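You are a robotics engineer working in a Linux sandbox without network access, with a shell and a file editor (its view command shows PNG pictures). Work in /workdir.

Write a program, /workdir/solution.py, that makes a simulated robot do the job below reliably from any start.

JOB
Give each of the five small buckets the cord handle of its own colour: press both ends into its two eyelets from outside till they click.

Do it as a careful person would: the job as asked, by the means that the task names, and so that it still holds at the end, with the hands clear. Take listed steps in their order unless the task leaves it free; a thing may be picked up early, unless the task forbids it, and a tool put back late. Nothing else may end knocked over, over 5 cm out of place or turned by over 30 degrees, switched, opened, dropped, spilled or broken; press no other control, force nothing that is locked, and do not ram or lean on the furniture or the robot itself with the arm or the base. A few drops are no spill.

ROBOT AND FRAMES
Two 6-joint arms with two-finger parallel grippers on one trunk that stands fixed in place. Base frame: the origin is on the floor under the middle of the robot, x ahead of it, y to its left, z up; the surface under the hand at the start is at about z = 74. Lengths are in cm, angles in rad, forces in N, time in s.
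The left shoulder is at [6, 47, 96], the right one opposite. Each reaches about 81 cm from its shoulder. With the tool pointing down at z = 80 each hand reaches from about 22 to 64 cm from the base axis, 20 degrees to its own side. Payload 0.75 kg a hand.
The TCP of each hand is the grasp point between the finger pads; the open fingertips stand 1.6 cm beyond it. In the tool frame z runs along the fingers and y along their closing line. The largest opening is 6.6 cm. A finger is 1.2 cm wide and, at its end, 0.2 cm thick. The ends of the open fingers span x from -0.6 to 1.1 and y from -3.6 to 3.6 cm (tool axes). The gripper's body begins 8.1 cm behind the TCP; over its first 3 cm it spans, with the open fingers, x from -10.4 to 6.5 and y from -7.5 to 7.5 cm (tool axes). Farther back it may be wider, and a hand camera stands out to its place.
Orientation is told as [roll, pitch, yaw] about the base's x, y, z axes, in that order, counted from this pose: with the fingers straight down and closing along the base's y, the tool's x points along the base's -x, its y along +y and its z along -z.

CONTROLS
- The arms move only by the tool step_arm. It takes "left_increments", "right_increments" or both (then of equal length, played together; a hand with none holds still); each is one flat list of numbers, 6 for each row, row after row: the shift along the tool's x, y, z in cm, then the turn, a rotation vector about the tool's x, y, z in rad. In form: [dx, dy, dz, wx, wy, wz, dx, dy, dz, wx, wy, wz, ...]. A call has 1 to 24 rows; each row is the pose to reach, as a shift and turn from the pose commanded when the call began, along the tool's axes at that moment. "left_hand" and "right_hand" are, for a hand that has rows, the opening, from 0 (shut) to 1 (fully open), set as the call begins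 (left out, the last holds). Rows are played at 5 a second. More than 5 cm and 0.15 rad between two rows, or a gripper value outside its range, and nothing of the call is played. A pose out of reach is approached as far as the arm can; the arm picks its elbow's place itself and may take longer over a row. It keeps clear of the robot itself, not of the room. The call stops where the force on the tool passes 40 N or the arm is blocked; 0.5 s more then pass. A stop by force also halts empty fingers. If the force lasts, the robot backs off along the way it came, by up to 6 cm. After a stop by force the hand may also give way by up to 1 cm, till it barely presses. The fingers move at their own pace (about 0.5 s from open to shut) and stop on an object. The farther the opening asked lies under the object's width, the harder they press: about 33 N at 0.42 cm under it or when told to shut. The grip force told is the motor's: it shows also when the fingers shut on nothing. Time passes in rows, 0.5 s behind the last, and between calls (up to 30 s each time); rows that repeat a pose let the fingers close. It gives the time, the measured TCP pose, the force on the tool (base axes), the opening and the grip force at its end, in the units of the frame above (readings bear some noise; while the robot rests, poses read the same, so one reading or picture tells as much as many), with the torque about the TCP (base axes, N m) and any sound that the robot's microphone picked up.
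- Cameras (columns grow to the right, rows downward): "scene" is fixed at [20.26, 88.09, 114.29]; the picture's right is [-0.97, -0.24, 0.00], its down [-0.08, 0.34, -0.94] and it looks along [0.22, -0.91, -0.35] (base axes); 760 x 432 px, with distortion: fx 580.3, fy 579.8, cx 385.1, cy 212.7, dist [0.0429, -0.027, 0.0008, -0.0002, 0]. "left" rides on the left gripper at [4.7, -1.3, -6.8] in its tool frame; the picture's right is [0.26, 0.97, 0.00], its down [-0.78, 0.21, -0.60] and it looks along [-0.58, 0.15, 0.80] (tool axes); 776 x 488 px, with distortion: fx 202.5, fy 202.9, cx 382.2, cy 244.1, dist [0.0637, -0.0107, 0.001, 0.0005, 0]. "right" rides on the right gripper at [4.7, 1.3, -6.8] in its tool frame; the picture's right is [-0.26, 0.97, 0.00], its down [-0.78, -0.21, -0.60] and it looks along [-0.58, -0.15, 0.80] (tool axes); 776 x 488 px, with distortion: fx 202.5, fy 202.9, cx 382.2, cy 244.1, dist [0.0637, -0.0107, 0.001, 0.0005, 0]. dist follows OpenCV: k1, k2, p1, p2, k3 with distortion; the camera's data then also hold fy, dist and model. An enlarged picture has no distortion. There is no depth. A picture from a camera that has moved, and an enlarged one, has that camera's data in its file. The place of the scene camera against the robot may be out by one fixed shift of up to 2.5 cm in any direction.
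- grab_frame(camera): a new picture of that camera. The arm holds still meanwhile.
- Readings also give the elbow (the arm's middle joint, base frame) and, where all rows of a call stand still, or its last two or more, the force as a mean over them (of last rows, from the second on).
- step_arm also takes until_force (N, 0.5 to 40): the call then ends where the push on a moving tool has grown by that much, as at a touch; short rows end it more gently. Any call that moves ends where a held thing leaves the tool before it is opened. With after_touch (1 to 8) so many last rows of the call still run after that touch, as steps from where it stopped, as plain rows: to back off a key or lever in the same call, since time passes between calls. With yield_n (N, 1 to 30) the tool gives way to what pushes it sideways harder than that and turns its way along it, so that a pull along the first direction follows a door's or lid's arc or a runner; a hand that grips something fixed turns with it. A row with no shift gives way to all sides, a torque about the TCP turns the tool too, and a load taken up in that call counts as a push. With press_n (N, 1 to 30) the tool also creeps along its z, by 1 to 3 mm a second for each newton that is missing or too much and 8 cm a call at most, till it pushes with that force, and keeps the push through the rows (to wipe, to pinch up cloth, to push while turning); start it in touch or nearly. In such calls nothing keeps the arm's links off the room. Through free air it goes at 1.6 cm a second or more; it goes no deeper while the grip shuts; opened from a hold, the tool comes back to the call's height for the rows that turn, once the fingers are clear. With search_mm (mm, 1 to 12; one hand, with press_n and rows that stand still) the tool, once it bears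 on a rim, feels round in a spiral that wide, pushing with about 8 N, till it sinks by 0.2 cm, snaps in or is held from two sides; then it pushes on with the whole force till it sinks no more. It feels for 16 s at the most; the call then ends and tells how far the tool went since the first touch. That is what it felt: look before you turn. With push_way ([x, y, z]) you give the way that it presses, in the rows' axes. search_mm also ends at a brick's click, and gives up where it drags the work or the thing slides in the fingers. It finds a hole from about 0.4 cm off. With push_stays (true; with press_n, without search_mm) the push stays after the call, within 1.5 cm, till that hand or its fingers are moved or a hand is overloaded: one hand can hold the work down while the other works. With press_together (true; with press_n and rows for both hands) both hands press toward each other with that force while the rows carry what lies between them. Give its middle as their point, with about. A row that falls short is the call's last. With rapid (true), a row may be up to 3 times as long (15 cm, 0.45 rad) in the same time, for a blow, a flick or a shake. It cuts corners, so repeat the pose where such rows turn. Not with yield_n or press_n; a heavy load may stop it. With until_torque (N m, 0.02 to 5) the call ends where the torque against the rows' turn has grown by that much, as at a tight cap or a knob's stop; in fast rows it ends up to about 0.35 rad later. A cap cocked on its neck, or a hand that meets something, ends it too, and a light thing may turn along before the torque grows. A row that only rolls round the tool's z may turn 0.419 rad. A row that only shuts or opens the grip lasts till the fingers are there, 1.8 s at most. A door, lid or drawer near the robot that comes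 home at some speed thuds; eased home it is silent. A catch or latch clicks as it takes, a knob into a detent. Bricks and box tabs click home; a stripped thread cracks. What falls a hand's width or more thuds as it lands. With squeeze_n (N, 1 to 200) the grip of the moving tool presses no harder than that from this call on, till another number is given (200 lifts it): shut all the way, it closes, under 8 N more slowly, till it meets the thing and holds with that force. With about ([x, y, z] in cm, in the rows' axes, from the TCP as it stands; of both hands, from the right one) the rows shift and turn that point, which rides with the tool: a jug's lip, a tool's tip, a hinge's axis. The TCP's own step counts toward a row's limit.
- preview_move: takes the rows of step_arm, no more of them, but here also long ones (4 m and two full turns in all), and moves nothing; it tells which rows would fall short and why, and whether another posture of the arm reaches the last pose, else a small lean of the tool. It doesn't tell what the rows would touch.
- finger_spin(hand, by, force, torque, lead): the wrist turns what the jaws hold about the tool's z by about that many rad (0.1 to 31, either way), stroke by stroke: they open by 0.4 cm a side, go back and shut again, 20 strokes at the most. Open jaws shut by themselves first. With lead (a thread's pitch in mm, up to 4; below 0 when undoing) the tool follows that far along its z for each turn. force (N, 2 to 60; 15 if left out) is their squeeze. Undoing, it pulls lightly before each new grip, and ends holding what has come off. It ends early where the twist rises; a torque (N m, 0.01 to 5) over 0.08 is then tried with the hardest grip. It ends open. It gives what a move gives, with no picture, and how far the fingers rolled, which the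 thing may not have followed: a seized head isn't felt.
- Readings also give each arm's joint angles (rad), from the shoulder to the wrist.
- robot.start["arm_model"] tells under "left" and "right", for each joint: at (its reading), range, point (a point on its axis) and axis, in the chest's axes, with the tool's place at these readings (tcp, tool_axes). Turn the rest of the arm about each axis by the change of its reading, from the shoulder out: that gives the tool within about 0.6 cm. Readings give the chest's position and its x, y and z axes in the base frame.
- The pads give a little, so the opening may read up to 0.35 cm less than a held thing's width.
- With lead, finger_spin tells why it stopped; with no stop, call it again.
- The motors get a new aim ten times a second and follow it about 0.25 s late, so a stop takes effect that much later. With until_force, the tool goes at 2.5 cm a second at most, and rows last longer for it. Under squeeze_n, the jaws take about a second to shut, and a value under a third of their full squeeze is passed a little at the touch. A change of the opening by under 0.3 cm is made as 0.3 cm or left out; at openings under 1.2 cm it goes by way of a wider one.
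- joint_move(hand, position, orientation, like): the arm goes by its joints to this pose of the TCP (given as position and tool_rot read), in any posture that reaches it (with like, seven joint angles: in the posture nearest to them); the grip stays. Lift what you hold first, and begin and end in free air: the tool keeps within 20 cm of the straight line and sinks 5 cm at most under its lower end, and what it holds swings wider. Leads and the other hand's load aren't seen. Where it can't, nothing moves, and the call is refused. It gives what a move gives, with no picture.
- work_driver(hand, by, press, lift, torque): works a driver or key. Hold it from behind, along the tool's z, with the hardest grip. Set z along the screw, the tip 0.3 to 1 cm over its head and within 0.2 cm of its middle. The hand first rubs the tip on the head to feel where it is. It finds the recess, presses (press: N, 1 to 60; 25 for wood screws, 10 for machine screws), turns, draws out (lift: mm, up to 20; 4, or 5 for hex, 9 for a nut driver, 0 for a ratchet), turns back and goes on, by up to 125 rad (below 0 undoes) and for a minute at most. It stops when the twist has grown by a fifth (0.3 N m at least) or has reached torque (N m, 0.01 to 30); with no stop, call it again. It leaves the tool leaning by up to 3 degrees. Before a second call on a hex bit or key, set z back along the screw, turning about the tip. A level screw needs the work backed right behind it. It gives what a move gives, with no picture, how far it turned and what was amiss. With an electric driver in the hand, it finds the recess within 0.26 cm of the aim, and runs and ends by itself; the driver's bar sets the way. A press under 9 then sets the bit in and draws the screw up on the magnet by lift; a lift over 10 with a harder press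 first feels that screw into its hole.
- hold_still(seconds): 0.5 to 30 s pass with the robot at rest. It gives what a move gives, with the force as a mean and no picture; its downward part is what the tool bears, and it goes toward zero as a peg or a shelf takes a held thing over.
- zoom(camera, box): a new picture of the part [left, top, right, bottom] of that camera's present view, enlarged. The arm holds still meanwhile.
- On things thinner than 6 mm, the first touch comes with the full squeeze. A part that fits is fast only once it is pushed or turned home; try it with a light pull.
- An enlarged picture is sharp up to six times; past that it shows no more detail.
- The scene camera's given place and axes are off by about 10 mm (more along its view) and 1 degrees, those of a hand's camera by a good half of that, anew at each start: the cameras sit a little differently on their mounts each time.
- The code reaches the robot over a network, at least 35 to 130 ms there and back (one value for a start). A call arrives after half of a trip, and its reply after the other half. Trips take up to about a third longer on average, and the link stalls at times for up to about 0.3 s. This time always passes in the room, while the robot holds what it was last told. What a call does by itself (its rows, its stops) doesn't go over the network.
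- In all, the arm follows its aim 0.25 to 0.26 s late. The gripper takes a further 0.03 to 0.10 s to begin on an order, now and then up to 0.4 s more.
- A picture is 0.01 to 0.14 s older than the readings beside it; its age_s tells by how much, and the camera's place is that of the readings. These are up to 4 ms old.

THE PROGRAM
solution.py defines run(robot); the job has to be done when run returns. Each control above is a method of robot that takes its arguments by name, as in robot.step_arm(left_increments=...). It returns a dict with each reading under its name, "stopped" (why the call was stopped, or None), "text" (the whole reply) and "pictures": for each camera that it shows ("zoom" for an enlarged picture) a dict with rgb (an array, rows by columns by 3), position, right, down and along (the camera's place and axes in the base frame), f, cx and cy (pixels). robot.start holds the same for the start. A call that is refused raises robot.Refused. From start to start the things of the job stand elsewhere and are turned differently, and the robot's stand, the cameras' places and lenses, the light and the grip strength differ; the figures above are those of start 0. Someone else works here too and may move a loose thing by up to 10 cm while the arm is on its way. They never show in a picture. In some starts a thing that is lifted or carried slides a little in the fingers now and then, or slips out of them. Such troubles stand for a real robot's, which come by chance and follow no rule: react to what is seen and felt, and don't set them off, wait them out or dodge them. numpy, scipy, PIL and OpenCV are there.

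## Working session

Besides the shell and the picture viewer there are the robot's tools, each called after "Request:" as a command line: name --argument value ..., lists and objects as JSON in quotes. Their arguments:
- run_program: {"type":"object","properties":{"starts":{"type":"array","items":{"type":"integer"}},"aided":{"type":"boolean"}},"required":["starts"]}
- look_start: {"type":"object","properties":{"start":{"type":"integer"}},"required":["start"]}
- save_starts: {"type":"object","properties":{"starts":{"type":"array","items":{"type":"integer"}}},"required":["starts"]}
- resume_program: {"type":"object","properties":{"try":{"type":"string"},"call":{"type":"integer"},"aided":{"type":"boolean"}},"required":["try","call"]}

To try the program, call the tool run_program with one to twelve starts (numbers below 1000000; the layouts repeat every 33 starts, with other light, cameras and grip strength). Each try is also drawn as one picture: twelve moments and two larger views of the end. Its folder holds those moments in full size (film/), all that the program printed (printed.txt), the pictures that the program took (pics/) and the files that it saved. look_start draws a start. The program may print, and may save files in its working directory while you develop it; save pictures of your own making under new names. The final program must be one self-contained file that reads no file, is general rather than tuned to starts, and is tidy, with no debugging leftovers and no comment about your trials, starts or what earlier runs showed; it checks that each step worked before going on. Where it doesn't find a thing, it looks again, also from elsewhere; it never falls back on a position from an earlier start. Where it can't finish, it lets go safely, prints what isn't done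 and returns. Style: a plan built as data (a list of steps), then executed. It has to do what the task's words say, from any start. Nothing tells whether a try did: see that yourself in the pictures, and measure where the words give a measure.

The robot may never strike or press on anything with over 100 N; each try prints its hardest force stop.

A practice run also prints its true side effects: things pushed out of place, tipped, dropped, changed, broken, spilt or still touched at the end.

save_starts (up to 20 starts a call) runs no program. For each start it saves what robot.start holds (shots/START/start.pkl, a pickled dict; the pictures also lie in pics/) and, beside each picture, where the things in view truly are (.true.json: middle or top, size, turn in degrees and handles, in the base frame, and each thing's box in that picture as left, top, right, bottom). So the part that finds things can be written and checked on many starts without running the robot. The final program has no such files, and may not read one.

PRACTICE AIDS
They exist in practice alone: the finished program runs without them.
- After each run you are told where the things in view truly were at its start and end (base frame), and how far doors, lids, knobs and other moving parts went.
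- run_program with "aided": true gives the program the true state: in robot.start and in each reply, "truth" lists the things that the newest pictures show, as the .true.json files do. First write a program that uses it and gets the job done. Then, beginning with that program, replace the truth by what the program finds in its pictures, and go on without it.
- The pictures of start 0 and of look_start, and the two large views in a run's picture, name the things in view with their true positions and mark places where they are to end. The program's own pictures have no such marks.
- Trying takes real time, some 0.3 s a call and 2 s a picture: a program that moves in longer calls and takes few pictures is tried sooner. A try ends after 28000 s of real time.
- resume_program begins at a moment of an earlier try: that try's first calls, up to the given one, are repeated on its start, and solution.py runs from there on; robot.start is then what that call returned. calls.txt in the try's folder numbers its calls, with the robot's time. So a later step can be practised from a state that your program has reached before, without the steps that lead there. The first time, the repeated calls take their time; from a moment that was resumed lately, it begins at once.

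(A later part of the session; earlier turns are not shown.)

```bash
cd /workdir && cat src/g_job.py; cat dev/lib.py dev/show.py dev/crop.py
```

```text
HANGING = (35, 17, 128), np.pi / 2, -0.2, -0.8
TAKING = (35, -14, 97), np.pi - 1.65, SLOPE - np.pi / 2, 0.0
ABREAST = (33, 8.5, 106), 0.0, 0.3, -0.3
ABREAST_HIGH = (33, 8.5, 120), 0.0, 0.3, -0.5


class Plug:
    """A cord end between the fingers, in tool axes."""

    def __init__(self, place, rot):
        self.place, self.rot = place * [1, 0, 1], axes_along(rot[:, 0] * [1, 0, 1], -UP)
        self.seated = False

    @property
    def tip(self):
        return self.place + PIN_LENGTH * self.rot[:, 0]

    @property
    def slope(self):
        return float(np.arcsin(self.rot[2, 0]))

    @property
    def fault(self):
        """Over 1 if the plug sits too ill in the fingers to be pressed home."""
        x, _, z = self.place - self.rot[:, 0]
        return max(abs(x + 0.1) / 0.42, (z - 1.0) / 0.45, (1.0 - z) / 0.9, abs(self.slope - SLOPE) / 0.25)


def locate_plug(arm, colour, place, axes, search, slack):
    """The pose of a loose plug that lies within `search` cm of a place."""
    view = arm.peer(place - axes[:, 0], 3.0 + 2.2 * search)
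    match, sight = view.match(colour), axes_along(place - view.place, view.axes[:, 1])
    span = np.arange(-search, search + 0.01, 0.12)
    places = place + np.stack(np.meshgrid(np.array([-0.7, 0, 0.7]) * search, span, span), -1).reshape(-1, 3) @ sight.T
    scores = plug_score(view, match, places, axes)
    place, axes, edges = fit_plug(view, colour, places[scores.argmax()], axes, slack)
    note("plug", round(scores.max(), 2), edges, place, axes[:, 0], "in hand", (place - arm.pose[0]) @ arm.pose[1], axes[:, 0] @ arm.pose[1])
    if scores.max() < 0.4 or edges < 12:
        raise Trouble(f"the {colour} cord's end is not where it was")
    return place, axes


def measure_plug(arm, slack):
    view = arm.view_from(arm.enlarged(arm.at(arm.plug.place + [0.4, 0, 0]), 4.2), np.zeros(3), np.eye(3))
    arm.plug.place, arm.plug.rot, score = fit_held([view], arm.plug.place, arm.plug.rot, (slack, 0.04, slack, 0.5 * slack, 0.04))
    note("held", arm.side, arm.plug.place, arm.plug.rot[:, 0], round(score, 2), "fault", round(arm.plug.fault, 2))


def shut_on_plug(arm, place, axes):
    at, rot = arm.pose
    arm.grip(0)
    note("shut", arm.width, arm.read("gripper_force"))
    if 0.9 < arm.width < 1.35:
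        arm.plug = Plug((place - at) @ rot, rot.T @ axes)
        measure_plug(arm, 0.15)
    if not arm.plug or arm.plug.fault > 1.3:
        let_go(arm)
        raise Trouble("the fingers did not get the plug properly")


def let_go(arm):
    arm.plug = None
    arm.grip(PLUG_OPENING)


def check_grips(rig):
    for arm in rig.holders():
        if arm.width < 0.75:
            raise Trouble(f"the plug has left the {arm.side} hand")


def pick_cord(scene, bucket):
    rig = scene.rig
    if bucket.seated or rig.holders():
        return
    plan = plan_pick(scene, bucket, bucket.ends, rig.arms)
    note("pick plan", plan and (round(plan[0], 1), plan[1].side, plan[2][0], plan[3:]))
    if not plan:
        raise Trouble(f"no end of the {bucket.colour} cord can be taken")
    _, arm, (place, axes), pitch, roll = plan
    arm.other.park()
    at, rot = plug_grasp(place, axes, pitch, roll)
    arm.travel([*at[:2], CLEAR_Z], rot, PLUG_OPENING)
    for height, search in ((5.0, 2.2), (1.8, 0.8), (-0.25, 0.8)):
        at, rot = plug_grasp(place, axes, pitch, roll)
        arm.go(at - min(height, 1.8) * rot[:, 2] + max(height - 1.8, 0) * UP, rot, pace=2.5)
        place, axes = locate_plug(arm, bucket.colour, place, axes, search, (0.6, 0.6, 0.6, 0.08, 0.3))
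    for _ in range(2):
        if (np.abs((place - arm.at(GRASP)) @ arm.pose[1]) < [0.2, 0.5, 0.25]).all():
            break
        rig.nudge({arm: (GRASP, place - 0.15 * UP)})
        place, axes = locate_plug(arm, bucket.colour, place, axes, 0.6, (0.4, 0.4, 0.4, 0.08, 0.2))
    shut_on_plug(arm, place, axes)
    arm.rise(CLEAR_Z, pace=1.5)
    check_grips(rig)
    bucket.ends, bucket.cord = [], np.zeros((0, 3))
    arm.park()
    check_grips(rig)


def sight_bucket(scene, bucket, arm):
    """Takes a close look at a bucket for its place and, while its eyelets are empty, for its turn."""
    options = []
    for angle, pitch in product(np.arange(16) * np.pi / 8, (0.15, 0.4)):
        rot = facing(angle + np.pi, pitch)
        place = bucket.place + 10 * heading(angle) + 11 * UP - rot @ (arm.mount[0] * [0, -1, 0])
        options.append((0.3 * arm.strain(place, rot) + crowding(hand_gap(scene, arm, place, rot), 6, 3), angle, place, rot))
    looked = []
    for _ in range(3):
        choice = cheapest((cost + 4 * np.sin(angle - bucket.angle) ** 2 + sum(12 * np.cos(angle - old) ** 4 for old in looked), angle, *pose)
                          for cost, angle, *pose in options)
        if not choice:
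            break
        looked.append(choice[1])
        arm.travel(*choice[2:], Arm.WIDE)
        view = arm.peer(bucket.place, 20)
        rims = [fit_rim(view, *rim) for rim in find_rims(view, bucket.place[:2] - 2, bucket.place[:2] + 2)]
        if not rims or rims[0][2] < 0.5 or np.linalg.norm(rims[0][0] - bucket.place) > 3.5:
            break
        centre, axis, _ = rims[0]
        score, _, axes = find_eyelet(view, centre, axis)
        note("sight", bucket.colour, centre, axis, round(rims[0][2], 2), "eye", round(score, 2), axes is not None and round(bearing(axes[:, 0]), 2))
        bucket.stands_at(centre)
        if bucket.seated:
            return
        if score > 0.6:
            bucket.angle = bearing(axes[:, 0])
            return
    raise Trouble(f"the {bucket.colour} bucket is not where it was")


def carry(scene, bucket, arm, grasp, way):
    """Takes a bucket by its wall and carries it just above the table."""
    offset, side, pitch = grasp
    place, rot = wall_grasp(bucket.place, bucket.angle + offset, side, pitch)
    arm.travel(place - 4 * rot[:, 2], rot, WALL_OPENING)
    centre, _, share = fit_rim(arm.view(arm.picture()), bucket.place)
    note("rim", centre - bucket.place, round(share, 2))
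    if share < 0.3 or np.linalg.norm(centre - bucket.place) > 1.8:
        raise Trouble(f"the {bucket.colour} bucket is not where it was")
    arm.go(*wall_grasp(centre, bucket.angle + offset, side, pitch), pace=1.0)
    arm.grip(0)
    note("shut", arm.width)
    if not 0.04 < arm.width < 0.45:
        raise Trouble(f"the fingers did not get the {bucket.colour} bucket's wall")
    (place, rot), angle = arm.pose, bucket.angle
    arm.load = bucket, (centre - place) @ rot
    arm.go(place + 3 * UP, rot, pace=1.0)
    for (goal, swing), height in zip(way + way[-1:], (3.0, 3.0, 0.1)):
        spin = turn(swing * UP)
        arm.go(np.r_[goal[:2], centre[2] + height] + spin @ (place - centre), spin @ rot, pace=0.6 + 0.4 * height)
    arm.load = None
    bucket.stands_at(way[-1][0])
    bucket.angle = angle + way[-1][1]
    arm.grip(WALL_OPENING)
    arm.go(arm.at([0, 0, -4]), arm.pose[1], pace=1.5)


def carriers(scene, bucket):
    """The free arms, first the one that stands nearer to a bucket."""
    return sorted(scene.rig.free_arms(), key=lambda arm: -arm.sign * bucket.place[1])


def bring_bucket(scene, bucket):
    rig = scene.rig
    if bucket.seated or bucket.work_roll:
        return
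    if len(rig.holders()) == 2 or np.linalg.norm((bucket.place - carriers(scene, bucket)[0].shoulder)[:2]) > 71:
        take_other_end(scene, bucket)
        drop_end(rig.left if bucket.place[1] > 0 else rig.right)
    arm = carriers(scene, bucket)[0]
    arm.other.park()
    scene.look_again(MIDDLE_VIEWS)
    sight_bucket(scene, bucket, arm)
    bucket.home = bucket.home or (bucket.place, bucket.angle)
    spot = plan_work_spot(scene, bucket)
    note("spot", spot)
    if not spot:
        raise Trouble(f"there is no room to work on the {bucket.colour} bucket")
    _, goal, angle, roll = spot
    swing = (angle - bucket.angle) % np.pi
    plan = plan_carry(scene, bucket, [arm], goal, {swing: 0.5 * swing, swing - np.pi: 0.5 * (np.pi - swing)})
    note("carry plan", plan and (plan[0], plan[2:]))
    if not plan:
        raise Trouble(f"the {bucket.colour} bucket cannot be brought")
    carry(scene, bucket, *plan[1:])
    sight_bucket(scene, bucket, arm)
    if np.linalg.norm(bucket.place - goal) > 2 or abs(np.sin(bucket.angle - angle)) > 0.25:
        raise Trouble(f"the {bucket.colour} bucket does not stand as it should")
    bucket.work_roll = roll


def drop_end(arm):
    """Lets one hand's end of the cord swing down, high above the table."""
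    arm.rig.go({each: each.mirrored(ABREAST_HIGH) for each in arm.rig.arms}, pace=2.5)
    let_go(arm)
    arm.rig.wait(1.5)


def take_other_end(scene, bucket):
    rig = scene.rig
    if bucket.seated == 2 or not rig.free_arms():
        return
    arm = rig.free_arms()[0]
    place, rot = arm.mirrored(TAKING)
    arm.rise(place[2] + 1)
    rig.go({arm: (place - 10 * rot[:, 2], rot), arm.other: arm.other.mirrored(HANGING)}, pace=3.0)
    arm.grip(Arm.WIDE)
    rig.wait(2.5)
    check_grips(rig)
    place, axes = locate_plug(arm, bucket.colour, place - UP, axes_along(-UP, rot[:, 2]), 4.5, (1.0, 1.0, 1.0, 0.15, 0.15))
    for back, search in ((3.5, 1.5), (0.0, 0.8)):
        rot = axes_along(-axes[:, 0], rot[:, 2]) @ turn([0, -SLOPE, 0])
        arm.go(place - rot @ (GRASP + [0, 0, back - 0.1]), rot, 3.4, least=5)
        place, axes = locate_plug(arm, bucket.colour, place, axes, search, (0.6, 0.6, 0.6, 0.08, 0.08))
    for _ in range(3):
        if (np.abs((place - arm.at(GRASP - [0, 0, 0.1])) @ arm.pose[1]) < [0.16, 0.4, 0.25]).all():
            break
        rig.nudge({arm: (GRASP - [0, 0, 0.1], place)})
        place, axes = locate_plug(arm, bucket.colour, place, axes, 0.6, (0.4, 0.4, 0.4, 0.05, 0.05))
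    shut_on_plug(arm, place, axes)
    rig.go({each: each.mirrored(ABREAST) for each in rig.arms}, pace=2.5)
    check_grips(rig)


def sight_eyelet(arm, place, axes, search):
    """The pose of the eyelet before a held plug."""
    view = arm.peer(place + (arm.at(arm.plug.place) - place) * (0.5 if search < 1.5 else 0), 3.0 + 1.6 * search)
    at, rot = arm.pose
    view.hide(at + (arm.plug.place + 1.06 * lathe(PLUG_BODY + PLUG_BARB, 12) @ arm.plug.rot.T) @ rot.T)
    place, axes, edges = fit_eyelet(view, place, axes, search, (0.4 * search, 0.4 * search, 0.4 * search, 0.03, 0.04))
    note("eyelet", arm.side, place, axes[:, 0], edges, "rel", (place - arm.at(arm.plug.tip)) @ axes, "F", arm.read("contact_force"))
    if edges < 12:
        raise Trouble(f"the {arm.side} hand does not see its eyelet")
    return place, axes


def line_up(arm, place, axes, roll, gap):
    """Joint readings with the pin before an eyelet, from which it goes in straight while the shoulder rests."""
    pin = arm.plug.rot[:, 0]
    rot = facing(bearing(-axes[:, 0]) - pin[1], np.clip(arm.plug.slope, 0.05, 0.45), roll)
    joints = arm.posture(place - 0.3 * axes[:, 0] - rot @ arm.plug.tip, rot)
    if joints is None:
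        raise Trouble(f"the {arm.side} hand cannot reach its eyelet")
    return arm.shifted(joints, arm.plug.tip, (gap + 0.3) * axes[:, 0], Arm.WITHOUT_SHOULDER)


def press_ends_in(scene, bucket):
    rig = scene.rig
    if bucket.seated == 2:
        return
    for arm in rig.arms:
        measure_plug(arm, 0.15)
    eyes = {arm: bucket.eyelet([0, arm.sign, 0]) for arm in rig.arms}
    toward_robot = np.cross(UP, eyes[rig.left][1][:, 0])
    for back, height in ((5.0, 15.0), (6.5, 2.0)):
        rots = {arm: facing(bearing(-eyes[arm][1][:, 0]), SLOPE + 0.01 * height, bucket.work_roll) for arm in rig.arms}
        rig.go({arm: (place + 1.1 * axes[:, 0] + back * toward_robot + height * UP - rots[arm] @ arm.plug.tip, rots[arm])
                for arm, (place, axes) in eyes.items()}, pace=2.5)
    check_grips(rig)
    checkpoint(scene, "ready")
    for arm in rig.arms:
        measure_plug(arm, 0.15)
    eyes = {arm: sight_eyelet(arm, *eyes[arm], 2.0) for arm in rig.arms}
    for _ in range(2):
        rig.drive({arm: line_up(arm, *eyes[arm], bucket.work_roll, 1.2) for arm in rig.arms}, pace=1.0, least=5)
        eyes = {arm: sight_eyelet(arm, *eyes[arm], 1.0) for arm in rig.arms}
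        if all(np.linalg.norm(place + 1.2 * axes[:, 0] - arm.at(arm.plug.tip)) < 0.7 for arm, (place, axes) in eyes.items()):
            break
    for gap in (0.7, 0.35, 0.35, 0.35):
        targets = {arm: (arm.plug.tip, place + gap * axes[:, 0]) for arm, (place, axes) in eyes.items()}
        targets = {arm: target for arm, target in targets.items() if np.linalg.norm(target[1] - arm.at(target[0])) > 0.13}
        if targets:
            rig.nudge(targets)
            eyes.update({arm: sight_eyelet(arm, *eyes[arm], 0.4) for arm in targets})
    rig.nudge({arm: (arm.plug.tip, place - 0.35 * axes[:, 0]) for arm, (place, axes) in eyes.items()})
    for arm in rig.arms: arm.enlarged(arm.at(arm.plug.place), 4.2)
    base = {arm: arm.inverse(*arm.aim) for arm in rig.arms}
    lean = {arm: arm.GIVE * (arm.jacobian(arm.joints, arm.plug.tip)[:3].T @ (0.03 * UP - eyes[arm][1][:, 0])) for arm in rig.arms}
    rig.heard = ""
    for force in (8, 14, 18, 21, 24, 27, 30):
        rig.command({arm: base[arm] + force * lean[arm] for arm in rig.arms})
        note("squeeze", force, [(((arm.at(arm.plug.tip) - eyes[arm][0]) @ eyes[arm][1]).round(2), arm.read("contact_force")) for arm in rig.arms])
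        if force == 8:
            for arm in rig.arms: arm.enlarged(arm.at(arm.plug.place), 4.2)
        if rig.heard.count("snap") > 1:
            break
    rig.command({arm: base[arm] + 3 * lean[arm] for arm in rig.arms}, least=5)
    for arm in rig.arms:
        measure_plug(arm, 0.2)
    rig.nudge({arm: (arm.plug.tip, place - 0.05 * axes[:, 0]) for arm, (place, axes) in eyes.items()})
    for arm in rig.arms: arm.enlarged(arm.at(arm.plug.place), 4.2)
    note("RESULT", bucket.colour, rig.heard.split())
    bucket.seated = 2


def release_ends(scene, bucket):
    rig = scene.rig
    arms = rig.holders()
    for arm in arms:
        arm.plug = None
    if arms:
        rig.play({arm: [arm.aim] * 4 for arm in arms}, PLUG_OPENING)
        rig.go({arm: (arm.at([1.0, 0, -5]), arm.pose[1]) for arm in arms}, pace=1.5)
        rig.go({arm: (arm.at([6.0, 0, -7]), arm.pose[1]) for arm in arms})


def put_back(scene, bucket):
    home, angle = bucket.home
    if np.linalg.norm(bucket.place - home) < 3:
        return
    scene.look_again(CORD_VIEWS)
    places = home + plan_grid((-14, -12), (1, 12.1), 1.0, 0).reshape(-1, 3)
    costs = standing_costs(scene, bucket, places) + np.linalg.norm(places - home, axis=1)
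    for side in (-9, 9):
        costs += 2 * np.maximum(2.5 - gaps(scene, places + side * heading(angle) - 3 * UP, bucket), 0) ** 2
    swing = (angle - bucket.angle) % np.pi
    swings = {swing + half + extra: 8 * abs(extra) for half in (0, -np.pi) for extra in (0, -0.4, 0.4)}
    plan = plan_carry(scene, bucket, scene.rig.arms, places[costs.argmin()], swings)
    note("back plan", places[costs.argmin()] - home, plan and (plan[0], plan[1].side, plan[2:]))
    if not plan:
        raise Trouble(f"the {bucket.colour} bucket cannot be put back")
    plan[1].other.park()
    sight_bucket(scene, bucket, plan[1])
    carry(scene, bucket, *plan[1:])
    sight_bucket(scene, bucket, plan[1])


STEPS = [pick_cord, bring_bucket, take_other_end, press_ends_in, release_ends, put_back]
import pickle,glob,json,os,sys
src=''.join(open(f).read() for f in sorted(glob.glob('/workdir/src/*.py')))
exec(compile(src,'SRC','exec'))
np.set_printoptions(suppress=True,linewidth=200,precision=3)
def note(*a): pass
class FR:
    def __init__(s,start): s.start=start
def load(run):
    run=run if run.startswith('/') else '/workdir/runs/'+run
    d=pickle.load(open(run+'/log.pkl','rb'))
    fs=[f for f in sorted(glob.glob(run+'/pics/*.png'),key=lambda f:int(os.path.basename(f).split('_')[0]))]
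    es=[e for e in d['log'] if 'pic' in e]
    fs=fs[len(fs)-len(es):]
    last=d['start']
    for i,e in enumerate(d['log']):
        e['i']=i+1+d.get('base',0)
        if 'left_position' in e: last=e
        if 'pic' in e: e['file']=fs[e['npic']]; e['read']=last
    d['pics']=es
    return d
def rgb(e): return cv2.imread(e['file'])[...,::-1].copy()
def plot(series,name='/workdir/dev/m.jpg',n=3,w=420,h=300):
    ims=[]
    for title,sets in series:
        im=np.full((h,w,3),255,np.uint8)
        X=np.concatenate([np.array(s[0],float) for s in sets]);Y=np.concatenate([np.array(s[1],float) for s in sets])
        x0,x1,y0,y1=X.min(),X.max()+1e-9,Y.min(),Y.max()+1e-9
        f=lambda x,y:(int(10+(x-x0)/(x1-x0)*(w-20)),int(h-10-(y-y0)/(y1-y0)*(h-40)))
        cv2.line(im,f(x0,0),f(x1,0),(200,200,200));cv2.line(im,f(0,y0),f(0,y1),(200,200,200))
        for k,s in enumerate(sets):
            for x,y in zip(*s): cv2.circle(im,f(x,y),2,[(0,0,255),(0,150,0),(255,0,0),(0,150,255),(200,0,200),(0,0,0)][k%6],-1)
        cv2.putText(im,f'{title} x[{x0:.3g},{x1:.3g}] y[{y0:.3g},{y1:.3g}]',(3,15),0,.45,(0,0,0))
        cv2.rectangle(im,(0,0),(w-1,h-1),(0,0,0)); ims.append(im)
    while len(ims)%n: ims.append(ims[0]*0)
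    cv2.imwrite(name,np.vstack([np.hstack(ims[i:i+n]) for i in range(0,len(ims),n)]))
def tile(ims,n=2,w=776,h=None,name='/workdir/dev/m.jpg',labels=None):
    h=h or int(w*488/776); out=[]
    for k,im in enumerate(ims):
        if im.ndim==2: im=np.dstack([im]*3)
        s=min(w/im.shape[1],h/im.shape[0]); im=cv2.resize(im.astype(np.uint8),None,fx=s,fy=s,interpolation=cv2.INTER_AREA)[:h,:w]
        o=np.zeros((h,w,3),np.uint8); o[:im.shape[0],:im.shape[1]]=im[...,::-1]
        if labels: cv2.putText(o,str(labels[k]),(4,14),0,0.45,(0,0,0),3); cv2.putText(o,str(labels[k]),(4,14),0,0.45,(255,255,255),1)
        out.append(o)
    while len(out)%n: out.append(out[0]*0)
    cv2.imwrite(name,np.vstack([np.hstack(out[i:i+n]) for i in range(0,len(out),n)]),[1,92])
def toolpose(e,side):
    r=e['read'] if 'read' in e else e
    return np.array(r[side+'_position']),Rotation.from_euler('xyz',r[side+'_tool_rot']).as_matrix()@FINGERS_DOWN
def mount0(e,side):
    t,R=toolpose(e,side); p=e['pic']
    return R.T@(p['position']-t), turn(turn_of(R.T@np.array([p['right'],p['down'],p['along']]).T))
def dots(im,uv,c=(0,255,255),r=1):
    for u in np.asarray(uv).reshape(-1,2):
        if np.isfinite(u).all() and abs(u).max()<5000: cv2.circle(im,tuple(u.round().astype(int)),r,c,-1)
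def truth0(n,name='cord end'):
    T={}
    for c in ('scene','left','right'):
        for t in json.load(open(f'/workdir/shots/{n%33}/pics/000_{c}.true.json'))['things']:
            if t['name']==name: T[tuple(t['centre'])]=t
    return list(T.values())
class Replay:
    def __init__(s,run,n):
        s.d=load(run); s.start=dict(s.d['start'],pictures=pickle.load(open(f'/workdir/shots/{n%33}/start.pkl','rb'))['pictures']); s.i=0
    def __getattr__(s,name):
        def call(**k):
            e=s.d['log'][s.i]; s.i+=1; assert e['call']==name,(s.i,name,e['call'])
            if 'pic' in e: e=dict(e,pictures={'zoom' if name=='zoom' else k['camera']:dict(e['pic'],rgb=rgb(e))})
            return e
        return call
def state(path):
    class U(pickle.Unpickler):
        def persistent_load(s,i): return None if i=='robot' else globals()[i]
    return U(open(sorted(glob.glob(path if path[0]=='/' else '/workdir/runs/'+path),key=lambda f:int(os.path.basename(f).split('_')[0]))[0],'rb')).load()
def checkpoint(*a): pass
def viewof(rig,e):
    rig.reading=e['read']; a=getattr(rig,e['args']['camera']); return a.view(dict(e['pic'],rgb=rgb(e))),a
from lib import *
run=sorted(glob.glob('/workdir/runs/'+sys.argv[1]+'*'))[0]
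d=load(run); P=d['pics']; n=int(sys.argv[2]); w=int(sys.argv[3]); sel=sys.argv[4:]
Q=[]
for s in sel:
    a,b=(s.split('-')+[s])[:2]; Q+=[e for e in P if int(a)<=e['i']<=int(b)]
tile([rgb(e) for e in Q],n,w,labels=[f"{e['i']} {e['args']['camera']}" for e in Q])
from lib import *
run=sorted(glob.glob('/workdir/runs/'+sys.argv[1]+'*'))[0]
d=load(run); P={e['i']:e for e in d['pics']}; n=int(sys.argv[2]); w=int(sys.argv[3]); x0,y0,x1,y1=map(int,sys.argv[4].split(','))
I=[int(a) for a in sys.argv[5:]]
tile([rgb(P[i])[y0:y1,x0:x1] for i in I],n,w,int(w*(y1-y0)/(x1-x0)),labels=I)
```

Request:
run_program --starts '[0,1,5]'

```text
start 0: the program ran to its end; ended at 145 s after 89 calls; force stops 0; side effects: cord green a is still touched; cord green b is still touched; cord green a does not stay where it was left; cord green b does not stay where it was left; picture: runs/028_start0/film.png
truly, at the start (base frame, cm): cord handle middle [31.6, -5.0, 74.3]; cord end middle [29.0, -13.3, 74.6], turned -2.0 degrees; cord end middle [33.6, -13.5, 74.6], turned 178.0 degrees; cord handle middle [32.6, -22.9, 74.3]; cord end middle [27.8, -30.1, 74.6], turned -16.0 degrees; cord end middle [32.3, -31.6, 74.6], turned 160.0 degrees; cord handle middle [31.4, 12.8, 74.3]; cord end middle [30.3, 21.5, 74.6], turned -6.0 degrees; cord end middle [35.0, 20.8, 74.6], turned 169.0 degrees; cord handle middle [30.3, 25.8, 74.3]; cord end middle [27.6, 34.1, 74.6], turned 4.0 degrees; cord end middle [32.4, 34.3, 74.6], turned 179.0 degrees; cord handle middle [36.1, -9.4, 74.3]; cord end middle [31.4, -2.0, 74.6], turned 18.0 degrees; cord end middle [36.1, -0.6, 74.6], turned -166.0 degrees; small bucket middle [51.1, 17.9, 79.4], turned -99.0 degrees
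truly, at the end (base frame, cm): cord handle middle [34.4, -9.4, 81.8]; cord end middle [34.1, -18.3, 85.1], turned -12.0 degrees; cord end middle [35.7, -0.9, 85.5], turned -5.0 degrees; cord handle middle [32.6, -22.9, 74.3]; cord end middle [27.8, -30.1, 74.6], turned -16.0 degrees; cord end middle [32.3, -31.6, 74.6], turned 160.0 degrees; cord handle middle [31.4, 12.8, 74.3]; cord end middle [30.3, 21.5, 74.6], turned -6.0 degrees; cord end middle [35.0, 20.8, 74.6], turned 169.0 degrees; cord handle middle [30.3, 25.8, 74.3]; cord end middle [27.6, 34.1, 74.6], turned 4.0 degrees; cord end middle [32.4, 34.3, 74.6], turned 179.0 degrees; cord handle middle [36.6, -10.1, 74.3]; cord end middle [29.7, -4.7, 74.6], turned 41.0 degrees; cord end middle [36.1, -0.6, 74.6], turned -164.0 degrees; small bucket middle [41.0, -10.1, 79.6], turned 174.0 degrees
e "solution.py", line 1393, in run
    _main(_Spy(robot))
    ~~~~~^^^^^^^^^^^^^
  File "solution.py", line 1417, in _main
    checkpoint(scene,b.colour+'_'+step.__name__); step(scene,b)
                                                  ~~~~^^^^^^^^^
  File "solution.py", line 1301, in press_ends_in
    eyes = {arm: sight_eyelet(arm, *eyes[arm], 2.0) for arm in rig.arms}
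                 ~~~~~~~~~~~~^^^^^^^^^^^^^^^^^^^^^^
  File "solution.py", line 1271, in sight_eyelet
    raise Trouble(f"the {arm.side} hand does not see its eyelet")
<run_path>.Trouble: the right hand does not see its eyelet

start 1: the program ran to its end; ended at 141 s after 86 calls; force stops 0; side effects: cord green a is still touched; cord green b is still touched; cord green a does not stay where it was left; picture: runs/028_start1/film.png
truly, at the start (base frame, cm): cord handle middle [45.9, -12.2, 74.3]; cord end middle [42.5, -19.3, 74.6], turned -25.0 degrees; cord end middle [46.7, -21.3, 74.6], turned 155.0 degrees; cord handle middle [32.8, -24.6, 74.3]; cord end middle [35.3, -32.9, 74.6], turned 35.0 degrees; cord end middle [39.3, -30.3, 74.6], turned -150.0 degrees; cord handle middle [45.3, 25.7, 74.3]; cord end middle [38.6, 31.3, 74.6], turned 38.0 degrees; cord end middle [42.5, 34.0, 74.6], turned -148.0 degrees; cord handle middle [37.5, 35.6, 74.3]; cord end middle [38.3, 43.5, 74.6], turned -5.0 degrees; cord end middle [43.1, 42.9, 74.6], turned 170.0 degrees; cord handle middle [37.0, -3.8, 74.3]; cord end middle [33.6, 4.2, 74.6], turned 9.0 degrees; cord end middle [38.3, 4.8, 74.6], turned -175.0 degrees; small bucket middle [58.7, 28.9, 79.4], turned -106.0 degrees
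truly, at the end (base frame, cm): cord handle middle [32.3, 13.1, 83.7]; cord end middle [31.5, 4.1, 85.4], turned -146.0 degrees; cord end middle [33.1, 21.5, 85.4], turned -4.0 degrees; cord handle middle [32.8, -24.6, 74.3]; cord end middle [39.3, -30.3, 74.6], turned -150.0 degrees; cord handle middle [45.3, 25.7, 74.3]; cord end middle [38.6, 31.3, 74.6], turned 38.0 degrees; cord end middle [42.5, 34.0, 74.6], turned -148.0 degrees; cord handle middle [37.5, 35.6, 74.3]; cord end middle [38.3, 43.5, 74.6], turned -5.0 degrees; cord end middle [43.1, 42.9, 74.6], turned 170.0 degrees; cord handle middle [37.0, -3.8, 74.3]; cord end middle [33.6, 4.2, 74.6], turned 9.0 degrees; cord end middle [38.3, 4.8, 74.6], turned -175.0 degrees; small bucket middle [38.6, 12.5, 79.4], turned -5.0 degrees; small bucket middle [56.5, 8.0, 79.4], turned -86.0 degrees
le "solution.py", line 1393, in run
    _main(_Spy(robot))
    ~~~~~^^^^^^^^^^^^^
  File "solution.py", line 1417, in _main
    checkpoint(scene,b.colour+'_'+step.__name__); step(scene,b)
                                                  ~~~~^^^^^^^^^
  File "solution.py", line 1301, in press_ends_in
    eyes = {arm: sight_eyelet(arm, *eyes[arm], 2.0) for arm in rig.arms}
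                 ~~~~~~~~~~~~^^^^^^^^^^^^^^^^^^^^^^
  File "solution.py", line 1271, in sight_eyelet
    raise Trouble(f"the {arm.side} hand does not see its eyelet")
<run_path>.Trouble: the left hand does not see its eyelet

start 5: the program ran to its end; ended at 138 s after 84 calls; force stops 0; side effects: cord green a is still touched; cord green b is still touched; picture: runs/028_start5/film.png
truly, at the start (base frame, cm): cord handle middle [35.1, -16.3, 74.3]; cord end middle [35.6, -25.0, 74.6], turned 22.0 degrees; cord end middle [40.2, -23.4, 74.6], turned -163.0 degrees; cord handle middle [28.5, -35.0, 74.3]; cord end middle [30.5, -43.5, 74.6], turned 31.0 degrees; cord end middle [34.7, -41.2, 74.6], turned -153.0 degrees; cord handle middle [36.4, 18.0, 74.3]; cord end middle [34.1, 25.9, 74.6], turned 172.0 degrees; cord end middle [37.6, 26.6, 74.6], turned -172.0 degrees; cord handle middle [29.7, 27.2, 74.3]; cord end middle [27.6, 35.7, 74.6], turned -3.0 degrees; cord end middle [32.6, 35.5, 74.6], turned 177.0 degrees; cord handle middle [40.5, -6.6, 74.3]; cord end middle [36.1, 0.9, 74.6], turned 17.0 degrees; cord end middle [40.7, 2.1, 74.6], turned -168.0 degrees; small bucket middle [51.5, -11.2, 79.4], turned -88.0 degrees
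truly, at the end (base frame, cm): cord handle middle [26.4, -9.1, 81.8]; cord end middle [25.8, -17.9, 85.3], turned -16.0 degrees; cord end middle [27.5, -0.3, 85.3], turned -4.0 degrees; cord handle middle [28.5, -35.0, 74.3]; cord handle middle [36.4, 18.0, 74.3]; cord end middle [34.1, 25.9, 74.6], turned 172.0 degrees; cord end middle [37.6, 26.6, 74.6], turned -172.0 degrees; cord handle middle [29.7, 27.2, 74.3]; cord end middle [27.6, 35.7, 74.6], turned -3.0 degrees; cord end middle [32.6, 35.5, 74.6], turned 177.0 degrees; cord handle middle [40.5, -6.6, 74.3]; cord end middle [36.1, 0.9, 74.6], turned 17.0 degrees; cord end middle [40.7, 2.1, 74.6], turned -168.0 degrees; small bucket middle [33.0, -9.4, 79.4], turned 174.0 degrees; small bucket middle [51.5, 3.0, 79.4], turned -86.0 degrees; small bucket middle [51.5, -11.2, 79.4], turned -88.0 degrees
le "solution.py", line 1393, in run
    _main(_Spy(robot))
    ~~~~~^^^^^^^^^^^^^
  File "solution.py", line 1417, in _main
    checkpoint(scene,b.colour+'_'+step.__name__); step(scene,b)
                                                  ~~~~^^^^^^^^^
  File "solution.py", line 1301, in press_ends_in
    eyes = {arm: sight_eyelet(arm, *eyes[arm], 2.0) for arm in rig.arms}
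                 ~~~~~~~~~~~~^^^^^^^^^^^^^^^^^^^^^^
  File "solution.py", line 1271, in sight_eyelet
    raise Trouble(f"the {arm.side} hand does not see its eyelet")
<run_path>.Trouble: the left hand does not see its eyelet
```

```bash
cd /workdir && cut -c1-260 runs/028_start0/log.txt | grep -v "  to " | head -70; cd dev; python3 show.py 028_start0 5 340 40-200
```

```text
[34] 24.0 [-57.5  62.5] [81.5 81.5 81.5 81.5 81.5 72.5 67.5 67.5 68.  69.  70.  71.  71.5 81.5 81.5 81.5 81.5 81.5 81.5] [('green', ([45.875, 38.353, 84.55 ]), [([ 34.  , -14.45,  74.63]), ([ 29.4 , -14.3 ,  74.63])]), ('yellow', ([ 55.113, -15.905,  84.55 ]),
[34] STATE green_pick_cord cpu 19 t 45.8
[34] pick plan ((0.7), 'right', ([ 29.4 , -14.3 ,  74.63]), (0.2, -0.15))
[37] plug 0.98 48 [ 28.834 -14.464  74.449] [-0.038 -0.999 -0.013] in hand [-0.542  0.016  6.51 ] [-0.976 -0.037  0.214]
[39] plug 1.0 44 [ 28.83  -14.469  74.433] [-0.039 -0.999 -0.005] in hand [-1.143 -0.088  3.077] [-0.982 -0.003  0.191]
[41] plug 0.96 37 [ 28.835 -14.484  74.369] [-0.029 -0.999 -0.022] in hand [-1.168 -0.254  1.599] [-0.978  0.012  0.209]
[43] plug 0.94 39 [ 28.8   -14.562  74.31 ] [-0.025 -1.    -0.013] in hand [-1.252 -0.237  1.663] [-0.98   0.022  0.195]
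[45] plug 0.94 37 [ 28.801 -14.554  74.323] [-0.02  -1.    -0.011] in hand [-1.247 -0.226  1.626] [-0.982  0.03   0.185]
[46] shut 1.12 32.8
[47] held right [-1.446  0.01   1.322] [-0.985  0.037  0.169] 0.48 fault 0.86
[50] STATE green_bring_bucket cpu 20 t 85.3
[54] sight green [46.092 38.441 84.498] [0.002 0.001 1.   ] 1.0 eye 0.94 -2.97
[54] spot ((1.416898347820026), ([ 41.  , -10.  ,  84.55]), 1.5707963267948966, 0.25)
[54] carry plan ((5.108884339562792), ((1.57, 1, 0.5), [(([31.  , 12.5 , 84.55]), -0.0), (([ 41.  , -10.  ,  84.55]), -1.7453286951309277)]))
[57] rim [-0.055  0.039 -0.001] 0.79
[59] shut 0.14
[68] sight green [ 41.144 -10.287  84.711] [0.054 0.015 0.998] 1.0 eye 0.97 1.48
[68] STATE green_take_other_end cpu 22 t 115.5
[74] plug 1.0 51 [ 35.1   -14.305  96.799] [ 0.034 -0.01  -0.999] in hand [-0.351  0.181 10.59 ] [-0.978 -0.036  0.206]
[76] plug 1.0 50 [ 35.121 -14.057  96.897] [ 0.024 -0.006 -1.   ] in hand [-1.065  0.008  4.4  ] [-0.98   0.01   0.197]
[78] plug 1.0 43 [ 35.112 -13.992  96.961] [ 0.026 -0.005 -1.   ] in hand [-0.977 -0.008  1.039] [-0.979  0.004  0.205]
[79] shut 1.12 32.8
[80] held left [-1.003  0.005  1.087] [-0.98  -0.001  0.201] 0.67 fault 0.18
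[81] STATE green_press_ends_in cpu 23 t 138.3
[82] held left [-1.001  0.024  1.096] [-0.978  0.009  0.21 ] 0.7 fault 0.18
[83] held right [-1.343  0.007  1.288] [-0.993  0.005  0.118] 0.7 fault 0.6
[85] STATE ready cpu 23 t 144.3
[86] held left [-1.002  0.025  1.096] [-0.979  0.012  0.205] 0.55 fault 0.18
[87] held right [-1.36  -0.008  1.32 ] [-0.993 -0.004  0.114] 0.69 fault 0.64
[88] eyelet left [41.454 -4.232 83.239] [ 0.106  0.994 -0.025] 45 rel [-0.925 -6.317 -2.164] F [ 0.8 -0.5  1.7]
[89] eyelet right [ 40.488 -18.421  82.252] [-0.084 -0.996  0.003] 3 rel [ 1.217  6.396 -2.881] F [ 1.  -0.4  0.5]
[89] Traceback (most recent call last):
  File "solution.py", line 1393, in run
    _main(_Spy(robot))
    ~~~~~^^^^^^^^^^^^^
  File "solution.py", line 1417, in _main
    checkpoint(scene,b.colour+'_'+step.__name__); step(scene,b)
                                                  ~~~~^^^^^^^^^
  File "solution.py", line 1301, in press_ends_in
    eyes = {arm: sight_eyelet(arm, *eyes[arm], 2.0) for arm in rig.arms}
                 ~~~~~~~~~~~~^^^^^^^^^^^^^^^^^^^^^^
  File "solution.py", line 1271, in sight_eyelet
    raise Trouble(f"the {arm.side} hand does not see its eyelet")
<run_path>.Trouble: the right hand does not see its eyelet
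```

View /workdir/dev/m.jpg

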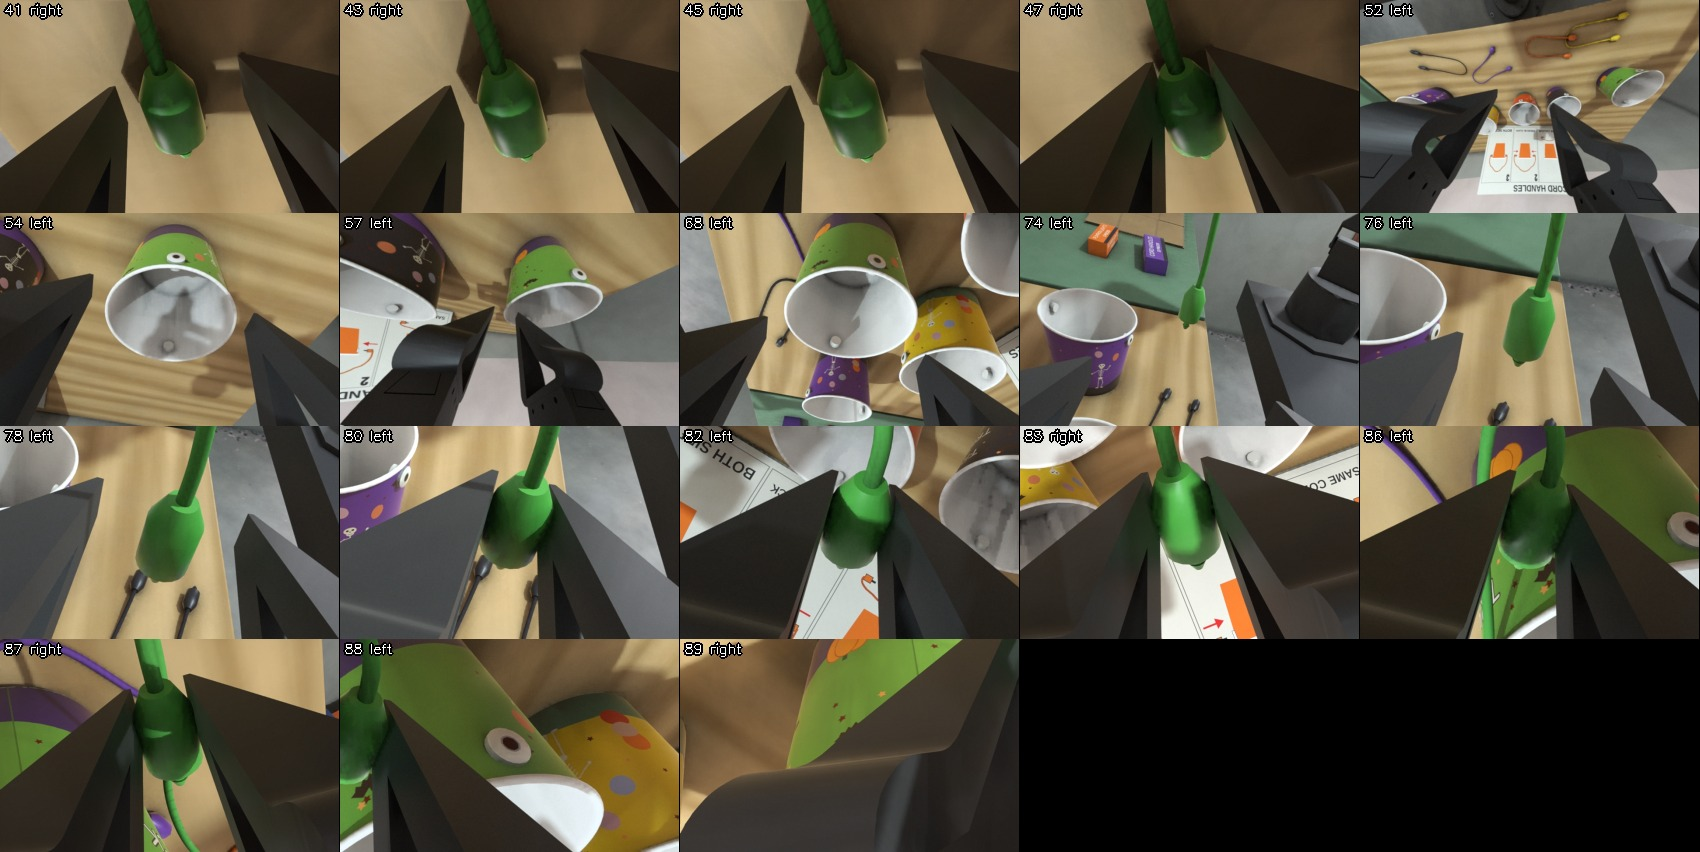

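View /workdir/runs/028_start0/film.png

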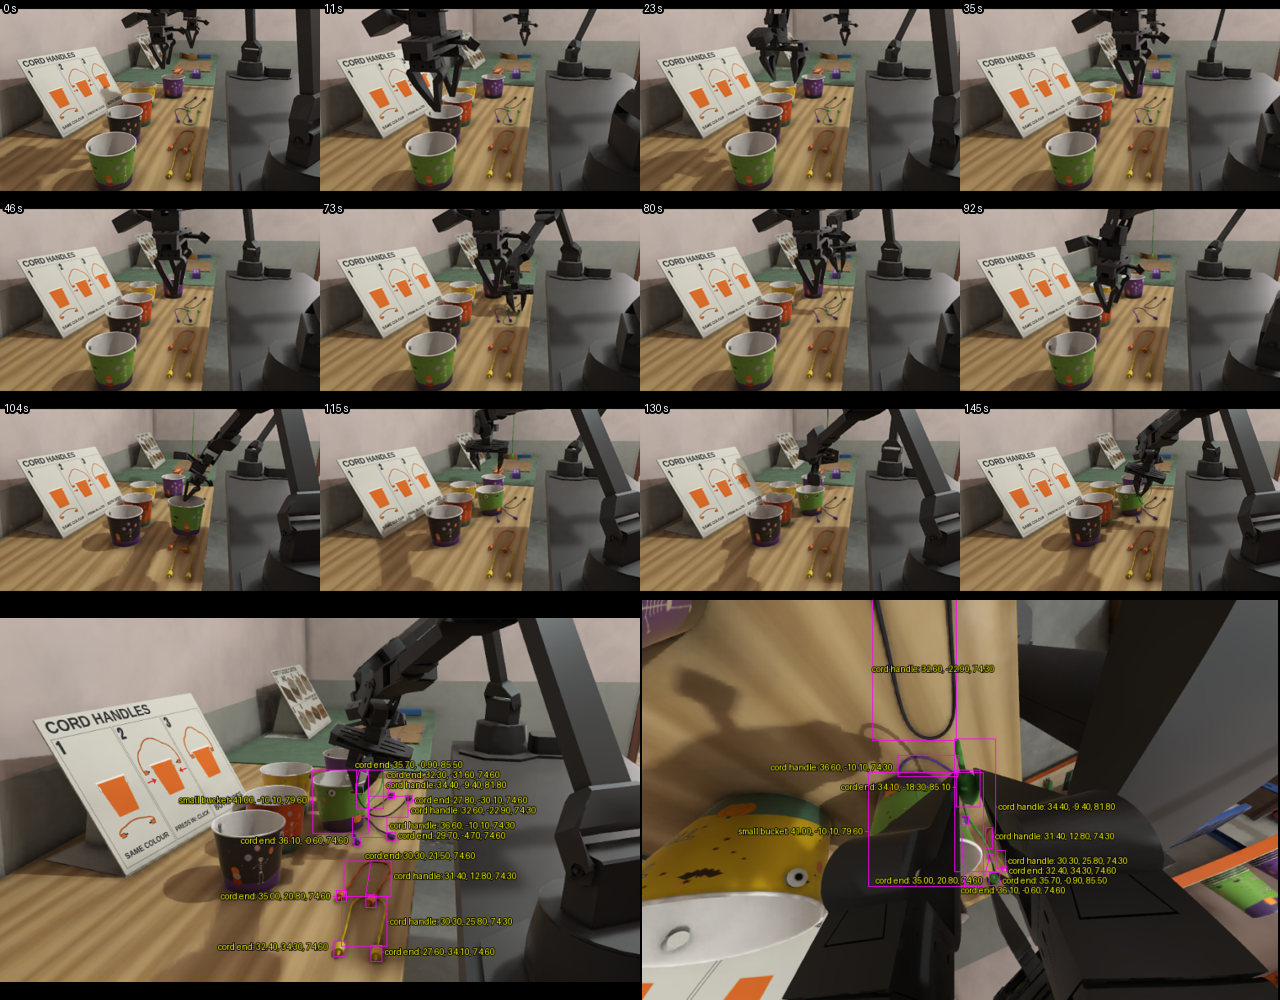

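```bash
cd /workdir && cut -c1-200 runs/028_start0/log.txt | grep "  to " | tail -42; cat dev/e8.py; ls runs
```

```text
[16]   to left [42. 24. 98.] err [0.03 0.02 0.11] F [ 4.5 -2.7  0.5] w 6.59
[18]   to left [ 30.  42. 102.] err [ 0.02 -0.01 -0.25] F [ 3.5 -0.5  1. ] w 6.59
[19]   to right [ 40. -32. 103.] err [-0.39  0.19  0.03] F [-3.2 -2.2 -0.9] w 6.59
[21]   to right [ 42. -10. 103.] err [ 0.1  -0.12 -0.12] F [-3.1 -4.3 -2. ] w 6.59
[23]   to right [ 34.  -8. 103.] err [ 0.22 -0.1   0.  ] F [-3.3 -4.7 -2.6] w 6.59
[25]   to right [ 34. -38. 103.] err [ 0.15  0.06 -0.08] F [4.2 1.  1. ] w 6.59
[27]   to right [ 37. -52. 102.] err [-0.19  0.02 -0.42] F [-2.6  0.8 -1.8] w 6.59
[29]   to right [ 42. -38.  98.] err [ 0.19 -0.01 -0.11] F [-3.  -1.9 -0.7] w 6.59
[31]   to right [ 42. -12.  98.] err [-0.05  0.    0.2 ] F [-4.4 -4.2 -0.8] w 6.59
[33]   to right [ 42. -24.  98.] err [0.03 0.03 0.05] F [4.6 2.8 1.2] w 6.59
[35]   to right [ 29.6 -13.   93. ] err [0.11 0.01 0.07] F [-2.8 -4.1 -1.3] w 2.81
[36]   to right [ 29.8 -12.6  80.6] err [-0.07 -0.04  0.09] F [-0.6  0.9  1.5] w 2.81
[38]   to right [ 29.3 -12.8  77.2] err [ 0.09  0.04 -0.01] F [ 0.5 -0.2  2.1] w 2.81
[40]   to right [ 29.  -13.2  75.2] err [0.34 0.15 0.48] F [ 0.8 -0.2 18. ] w 2.74
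[42]   to right [ 29.  -13.2  75.2] err [0.26 0.14 0.43] F [ 0.4 -0.7  9.5] w 2.74
[44]   to right [ 29.  -13.3  75.2] err [0.28 0.2  0.48] F [ 2.1 -0.4 10.1] w 2.77
[48]   to right [ 29.3 -13.   93. ] err [0.13 0.02 0.12] F [ 0.   0.5 -1.5] w 1.12
[49]   to right [ 28.9 -13.7 121.1] err [ 0.12  0.02 -0.01] F [ 0.8  0.8 -1.3] w 1.12
[50]   to right [ 35. -38. 125.] err [ 0.23 -0.33 -0.35] F [2.3 0.5 3.5] w 1.12
[51]   to left [ 34.   6. 103.] err [ 0.06 -0.   -0.09] F [-2.8  4.2 -3.1] w 6.59
[53]   to left [35.9 36.9 95.6] err [ 0.12 -0.12 -0.14] F [ 3.1 -1.2 -0.2] w 6.59
[55]   to left [45.3 32.  93. ] err [-0.19 -0.03 -0.15] F [-1.7  1.7 -0.3] w 2.81
[56]   to left [45.3 32.  87.3] err [-0.18 -0.1  -0.17] F [ 0.3 -0.1  2.4] w 2.81
[58]   to left [47.  32.8 83.8] err [-0.03 -0.33 -0.03] F [-3.   1.1  0.9] w 2.81
[60]   to left [47.2 32.6 86.8] err [ 0.08 -0.22  0.11] F [-0.4  0.1 -2.4] w 0.14
[61]   to left [32.1  6.6 86.8] err [ 0.04 -0.13  0.05] F [-1.1  4.3  0.3] w 0.14
[62]   to left [ 35.  -10.1  86.8] err [-0.02 -0.01  0.01] F [-2.7  5.6  0.3] w 0.14
[63]   to left [ 35.  -10.1  83.9] err [0.11 0.   0.13] F [-0.6  0.8  3. ] w 0.14
[65]   to left [34.7 -8.1 87.4] err [ 0.03 -0.14  0.3 ] F [ 3.3 -5.7 -1.4] w 2.84
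[66]   to left [34.7 -8.3 93. ] err [0.22 0.14 0.35] F [ 0.2 -0.6 -2.9] w 2.84
[67]   to left [39.6  0.  95.5] err [-0.06 -0.19  0.15] F [ 4.3 -6.1  0. ] w 6.59
[69]   to left [39.6 -0.2 98. ] err [0.11 0.03 0.24] F [-0.1 -0.8 -2. ] w 6.59
[71]   to left [35.8 -4.2 99. ] err [0.32 0.17 0.18] F [ 3.1 -2.8 -1.6] w 6.59
[71]   to right [ 35. -17. 128.] err [-0.02 -0.05  0.05] F [-1.7 -2.9 -4.2] w 1.12
[75]   to left [ 35.4 -10.   98.8] err [0.02 0.01 0.02] F [-2.3  4.3  0.9] w 3.38
[77]   to left [ 35.2 -13.1  98.2] err [-0.02 -0.03 -0.07] F [-3.2  4.   0. ] w 3.38
[81]   to left [ 33.    8.5 106. ] err [-0.01  0.06  0.13] F [ 3.1 -3.9  0.7] w 1.12
[81]   to right [ 33.   -8.5 106. ] err [-0.17  0.05  0.02] F [ 0.6 -0.5  1.7] w 1.12
[84]   to left [36.8 -0.8 98.8] err [-0.23  0.05 -0.06] F [-2.9  4.7 -1.9] w 1.12
[84]   to right [ 35.5 -19.3  98.8] err [-0.07  0.22  0.01] F [-0.1  1.1  1.4] w 1.12
[85]   to left [35.2 -0.7 86. ] err [-0.    0.08  0.16] F [ 0.8 -0.5  1.7] w 1.12
[85]   to right [ 34.1 -19.1  86.1] err [ 0.15  0.09 -0.08] F [ 1.  -0.4  0.5] w 1.12
def _main(robot):
    rig,(c,_,_)=load_state(robot,'/workdir/runs/020_start0/s4.state'); L,R=rig.left,rig.right
    log=_pk.load(open('/workdir/runs/020_start0/log.pkl','rb'))['log']
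    for e in log[:17:-1]:
        for a in (L,R):
            inc=e['args'].get(a.side+'_increments')
            if inc: p,r=a.aim; r=r@turn(inc[-3:]).T; a.aim=(p-r@inc[-6:-3],r)
    rig.reading=log[16]; rl,rr=facing(-1.57,.2),facing(1.57,.48)
    rig.go({L:([33,c[1]+10,86],rl),R:([33,c[1]-10,86],rr)})
    rig.go({L:([c[0]-.3,c[1]+9.6,84.2],rl),R:([c[0]-.3,c[1]-9.6,83.9],rr)},pace=1.5); note(L.joints,R.joints)
    held={L:(np.array([-.98,0,1.17]),.2),R:(np.array([-.98,.05,1.3]),.48)}
    tip={a:p+PIN_LENGTH*turn([0,s+np.pi,0])[:,0] for a,(p,s) in held.items()}
    E={a:(c+[0,6*a.sign,-1.3],axes_along([0,a.sign,0])) for a in held}
    def look(search):
        for a in held:
            p,r=a.pose; v=a.peer((E[a][0]+p+r@held[a][0])/2,4.5)
            px=v.pixels(p+(held[a][0]+lathe(PLUG_BODY+PLUG_BARB)@turn([0,held[a][1]+np.pi,0]).T)@r.T); cv2.fillConvexPoly(v.hidden,cv2.convexHull(px.round().astype(np.int32)),1); v.hidden=cv2.dilate(v.hidden,np.ones((7,7)))
            e,Q,n=fit_eyelet(v,*E[a],search); note(a.side,e,Q[:,0],n,'rel',e-p-r@tip[a],'F',a.read('contact_force')); yield a,(e,Q)
    E.update(look(2))
    for gap in (1.3,.6,.3):
        n=unit(E[L][0]-E[R][0])
        rig.nudge({a:(tip[a],E[a][0]+gap*a.sign*n) for a in held},.1,3); E.update(look(.5))
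    rig.nudge({a:(tip[a],E[a][0]-.25*a.sign*n) for a in held},.1,1); list(look(.5))
    rig.nudge({a:(tip[a],E[a][0]-.7*a.sign*n) for a in held},.1,1); list(look(.5))
    base={a:a.inverse(*a.aim) for a in held}; lean={a:a.GIVE*(a.jacobian(tip[a])[:3].T@(-a.sign*n+.05*UP)) for a in held}
    for F in (6,12,18,24,30):
        rig.command({a:base[a]+F*lean[a] for a in held},least=4)
        note(F,[(a.pose[0]+a.pose[1]@tip[a]-E[a][0],a.read('contact_force'),a.width) for a in held],rig.reading.get('heard'))
    list(look(.5)); robot.grab_frame(camera='scene')
    for F in (15,5,0):
        rig.command({a:base[a]+F*lean[a] for a in held},least=4)
        note(F,[(a.pose[0]+a.pose[1]@tip[a]-E[a][0],a.read('contact_force'),a.width) for a in held],rig.reading.get('heard'))
    save_state(rig,'s5',(c,))
003_start0
004_start0
005_start0
005_start33
005_start66
006_start0
007_start0
007_start1
007_start10
007_start2
008_start0
009_start0
010_start0
011_start0
012_start0
013_start0
014_start0
015_start0
016_start0
017_start0
018_start0
019_start0
020_start0
021_start0
022_start13
022_start17
022_start20
022_start22
022_start29
022_start3
022_start30
022_start31
022_start35
022_start43
022_start5
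022_start8
023_start0
024_start0
025_start0
026_start0
027_start0
028_start0
028_start1
028_start5
```

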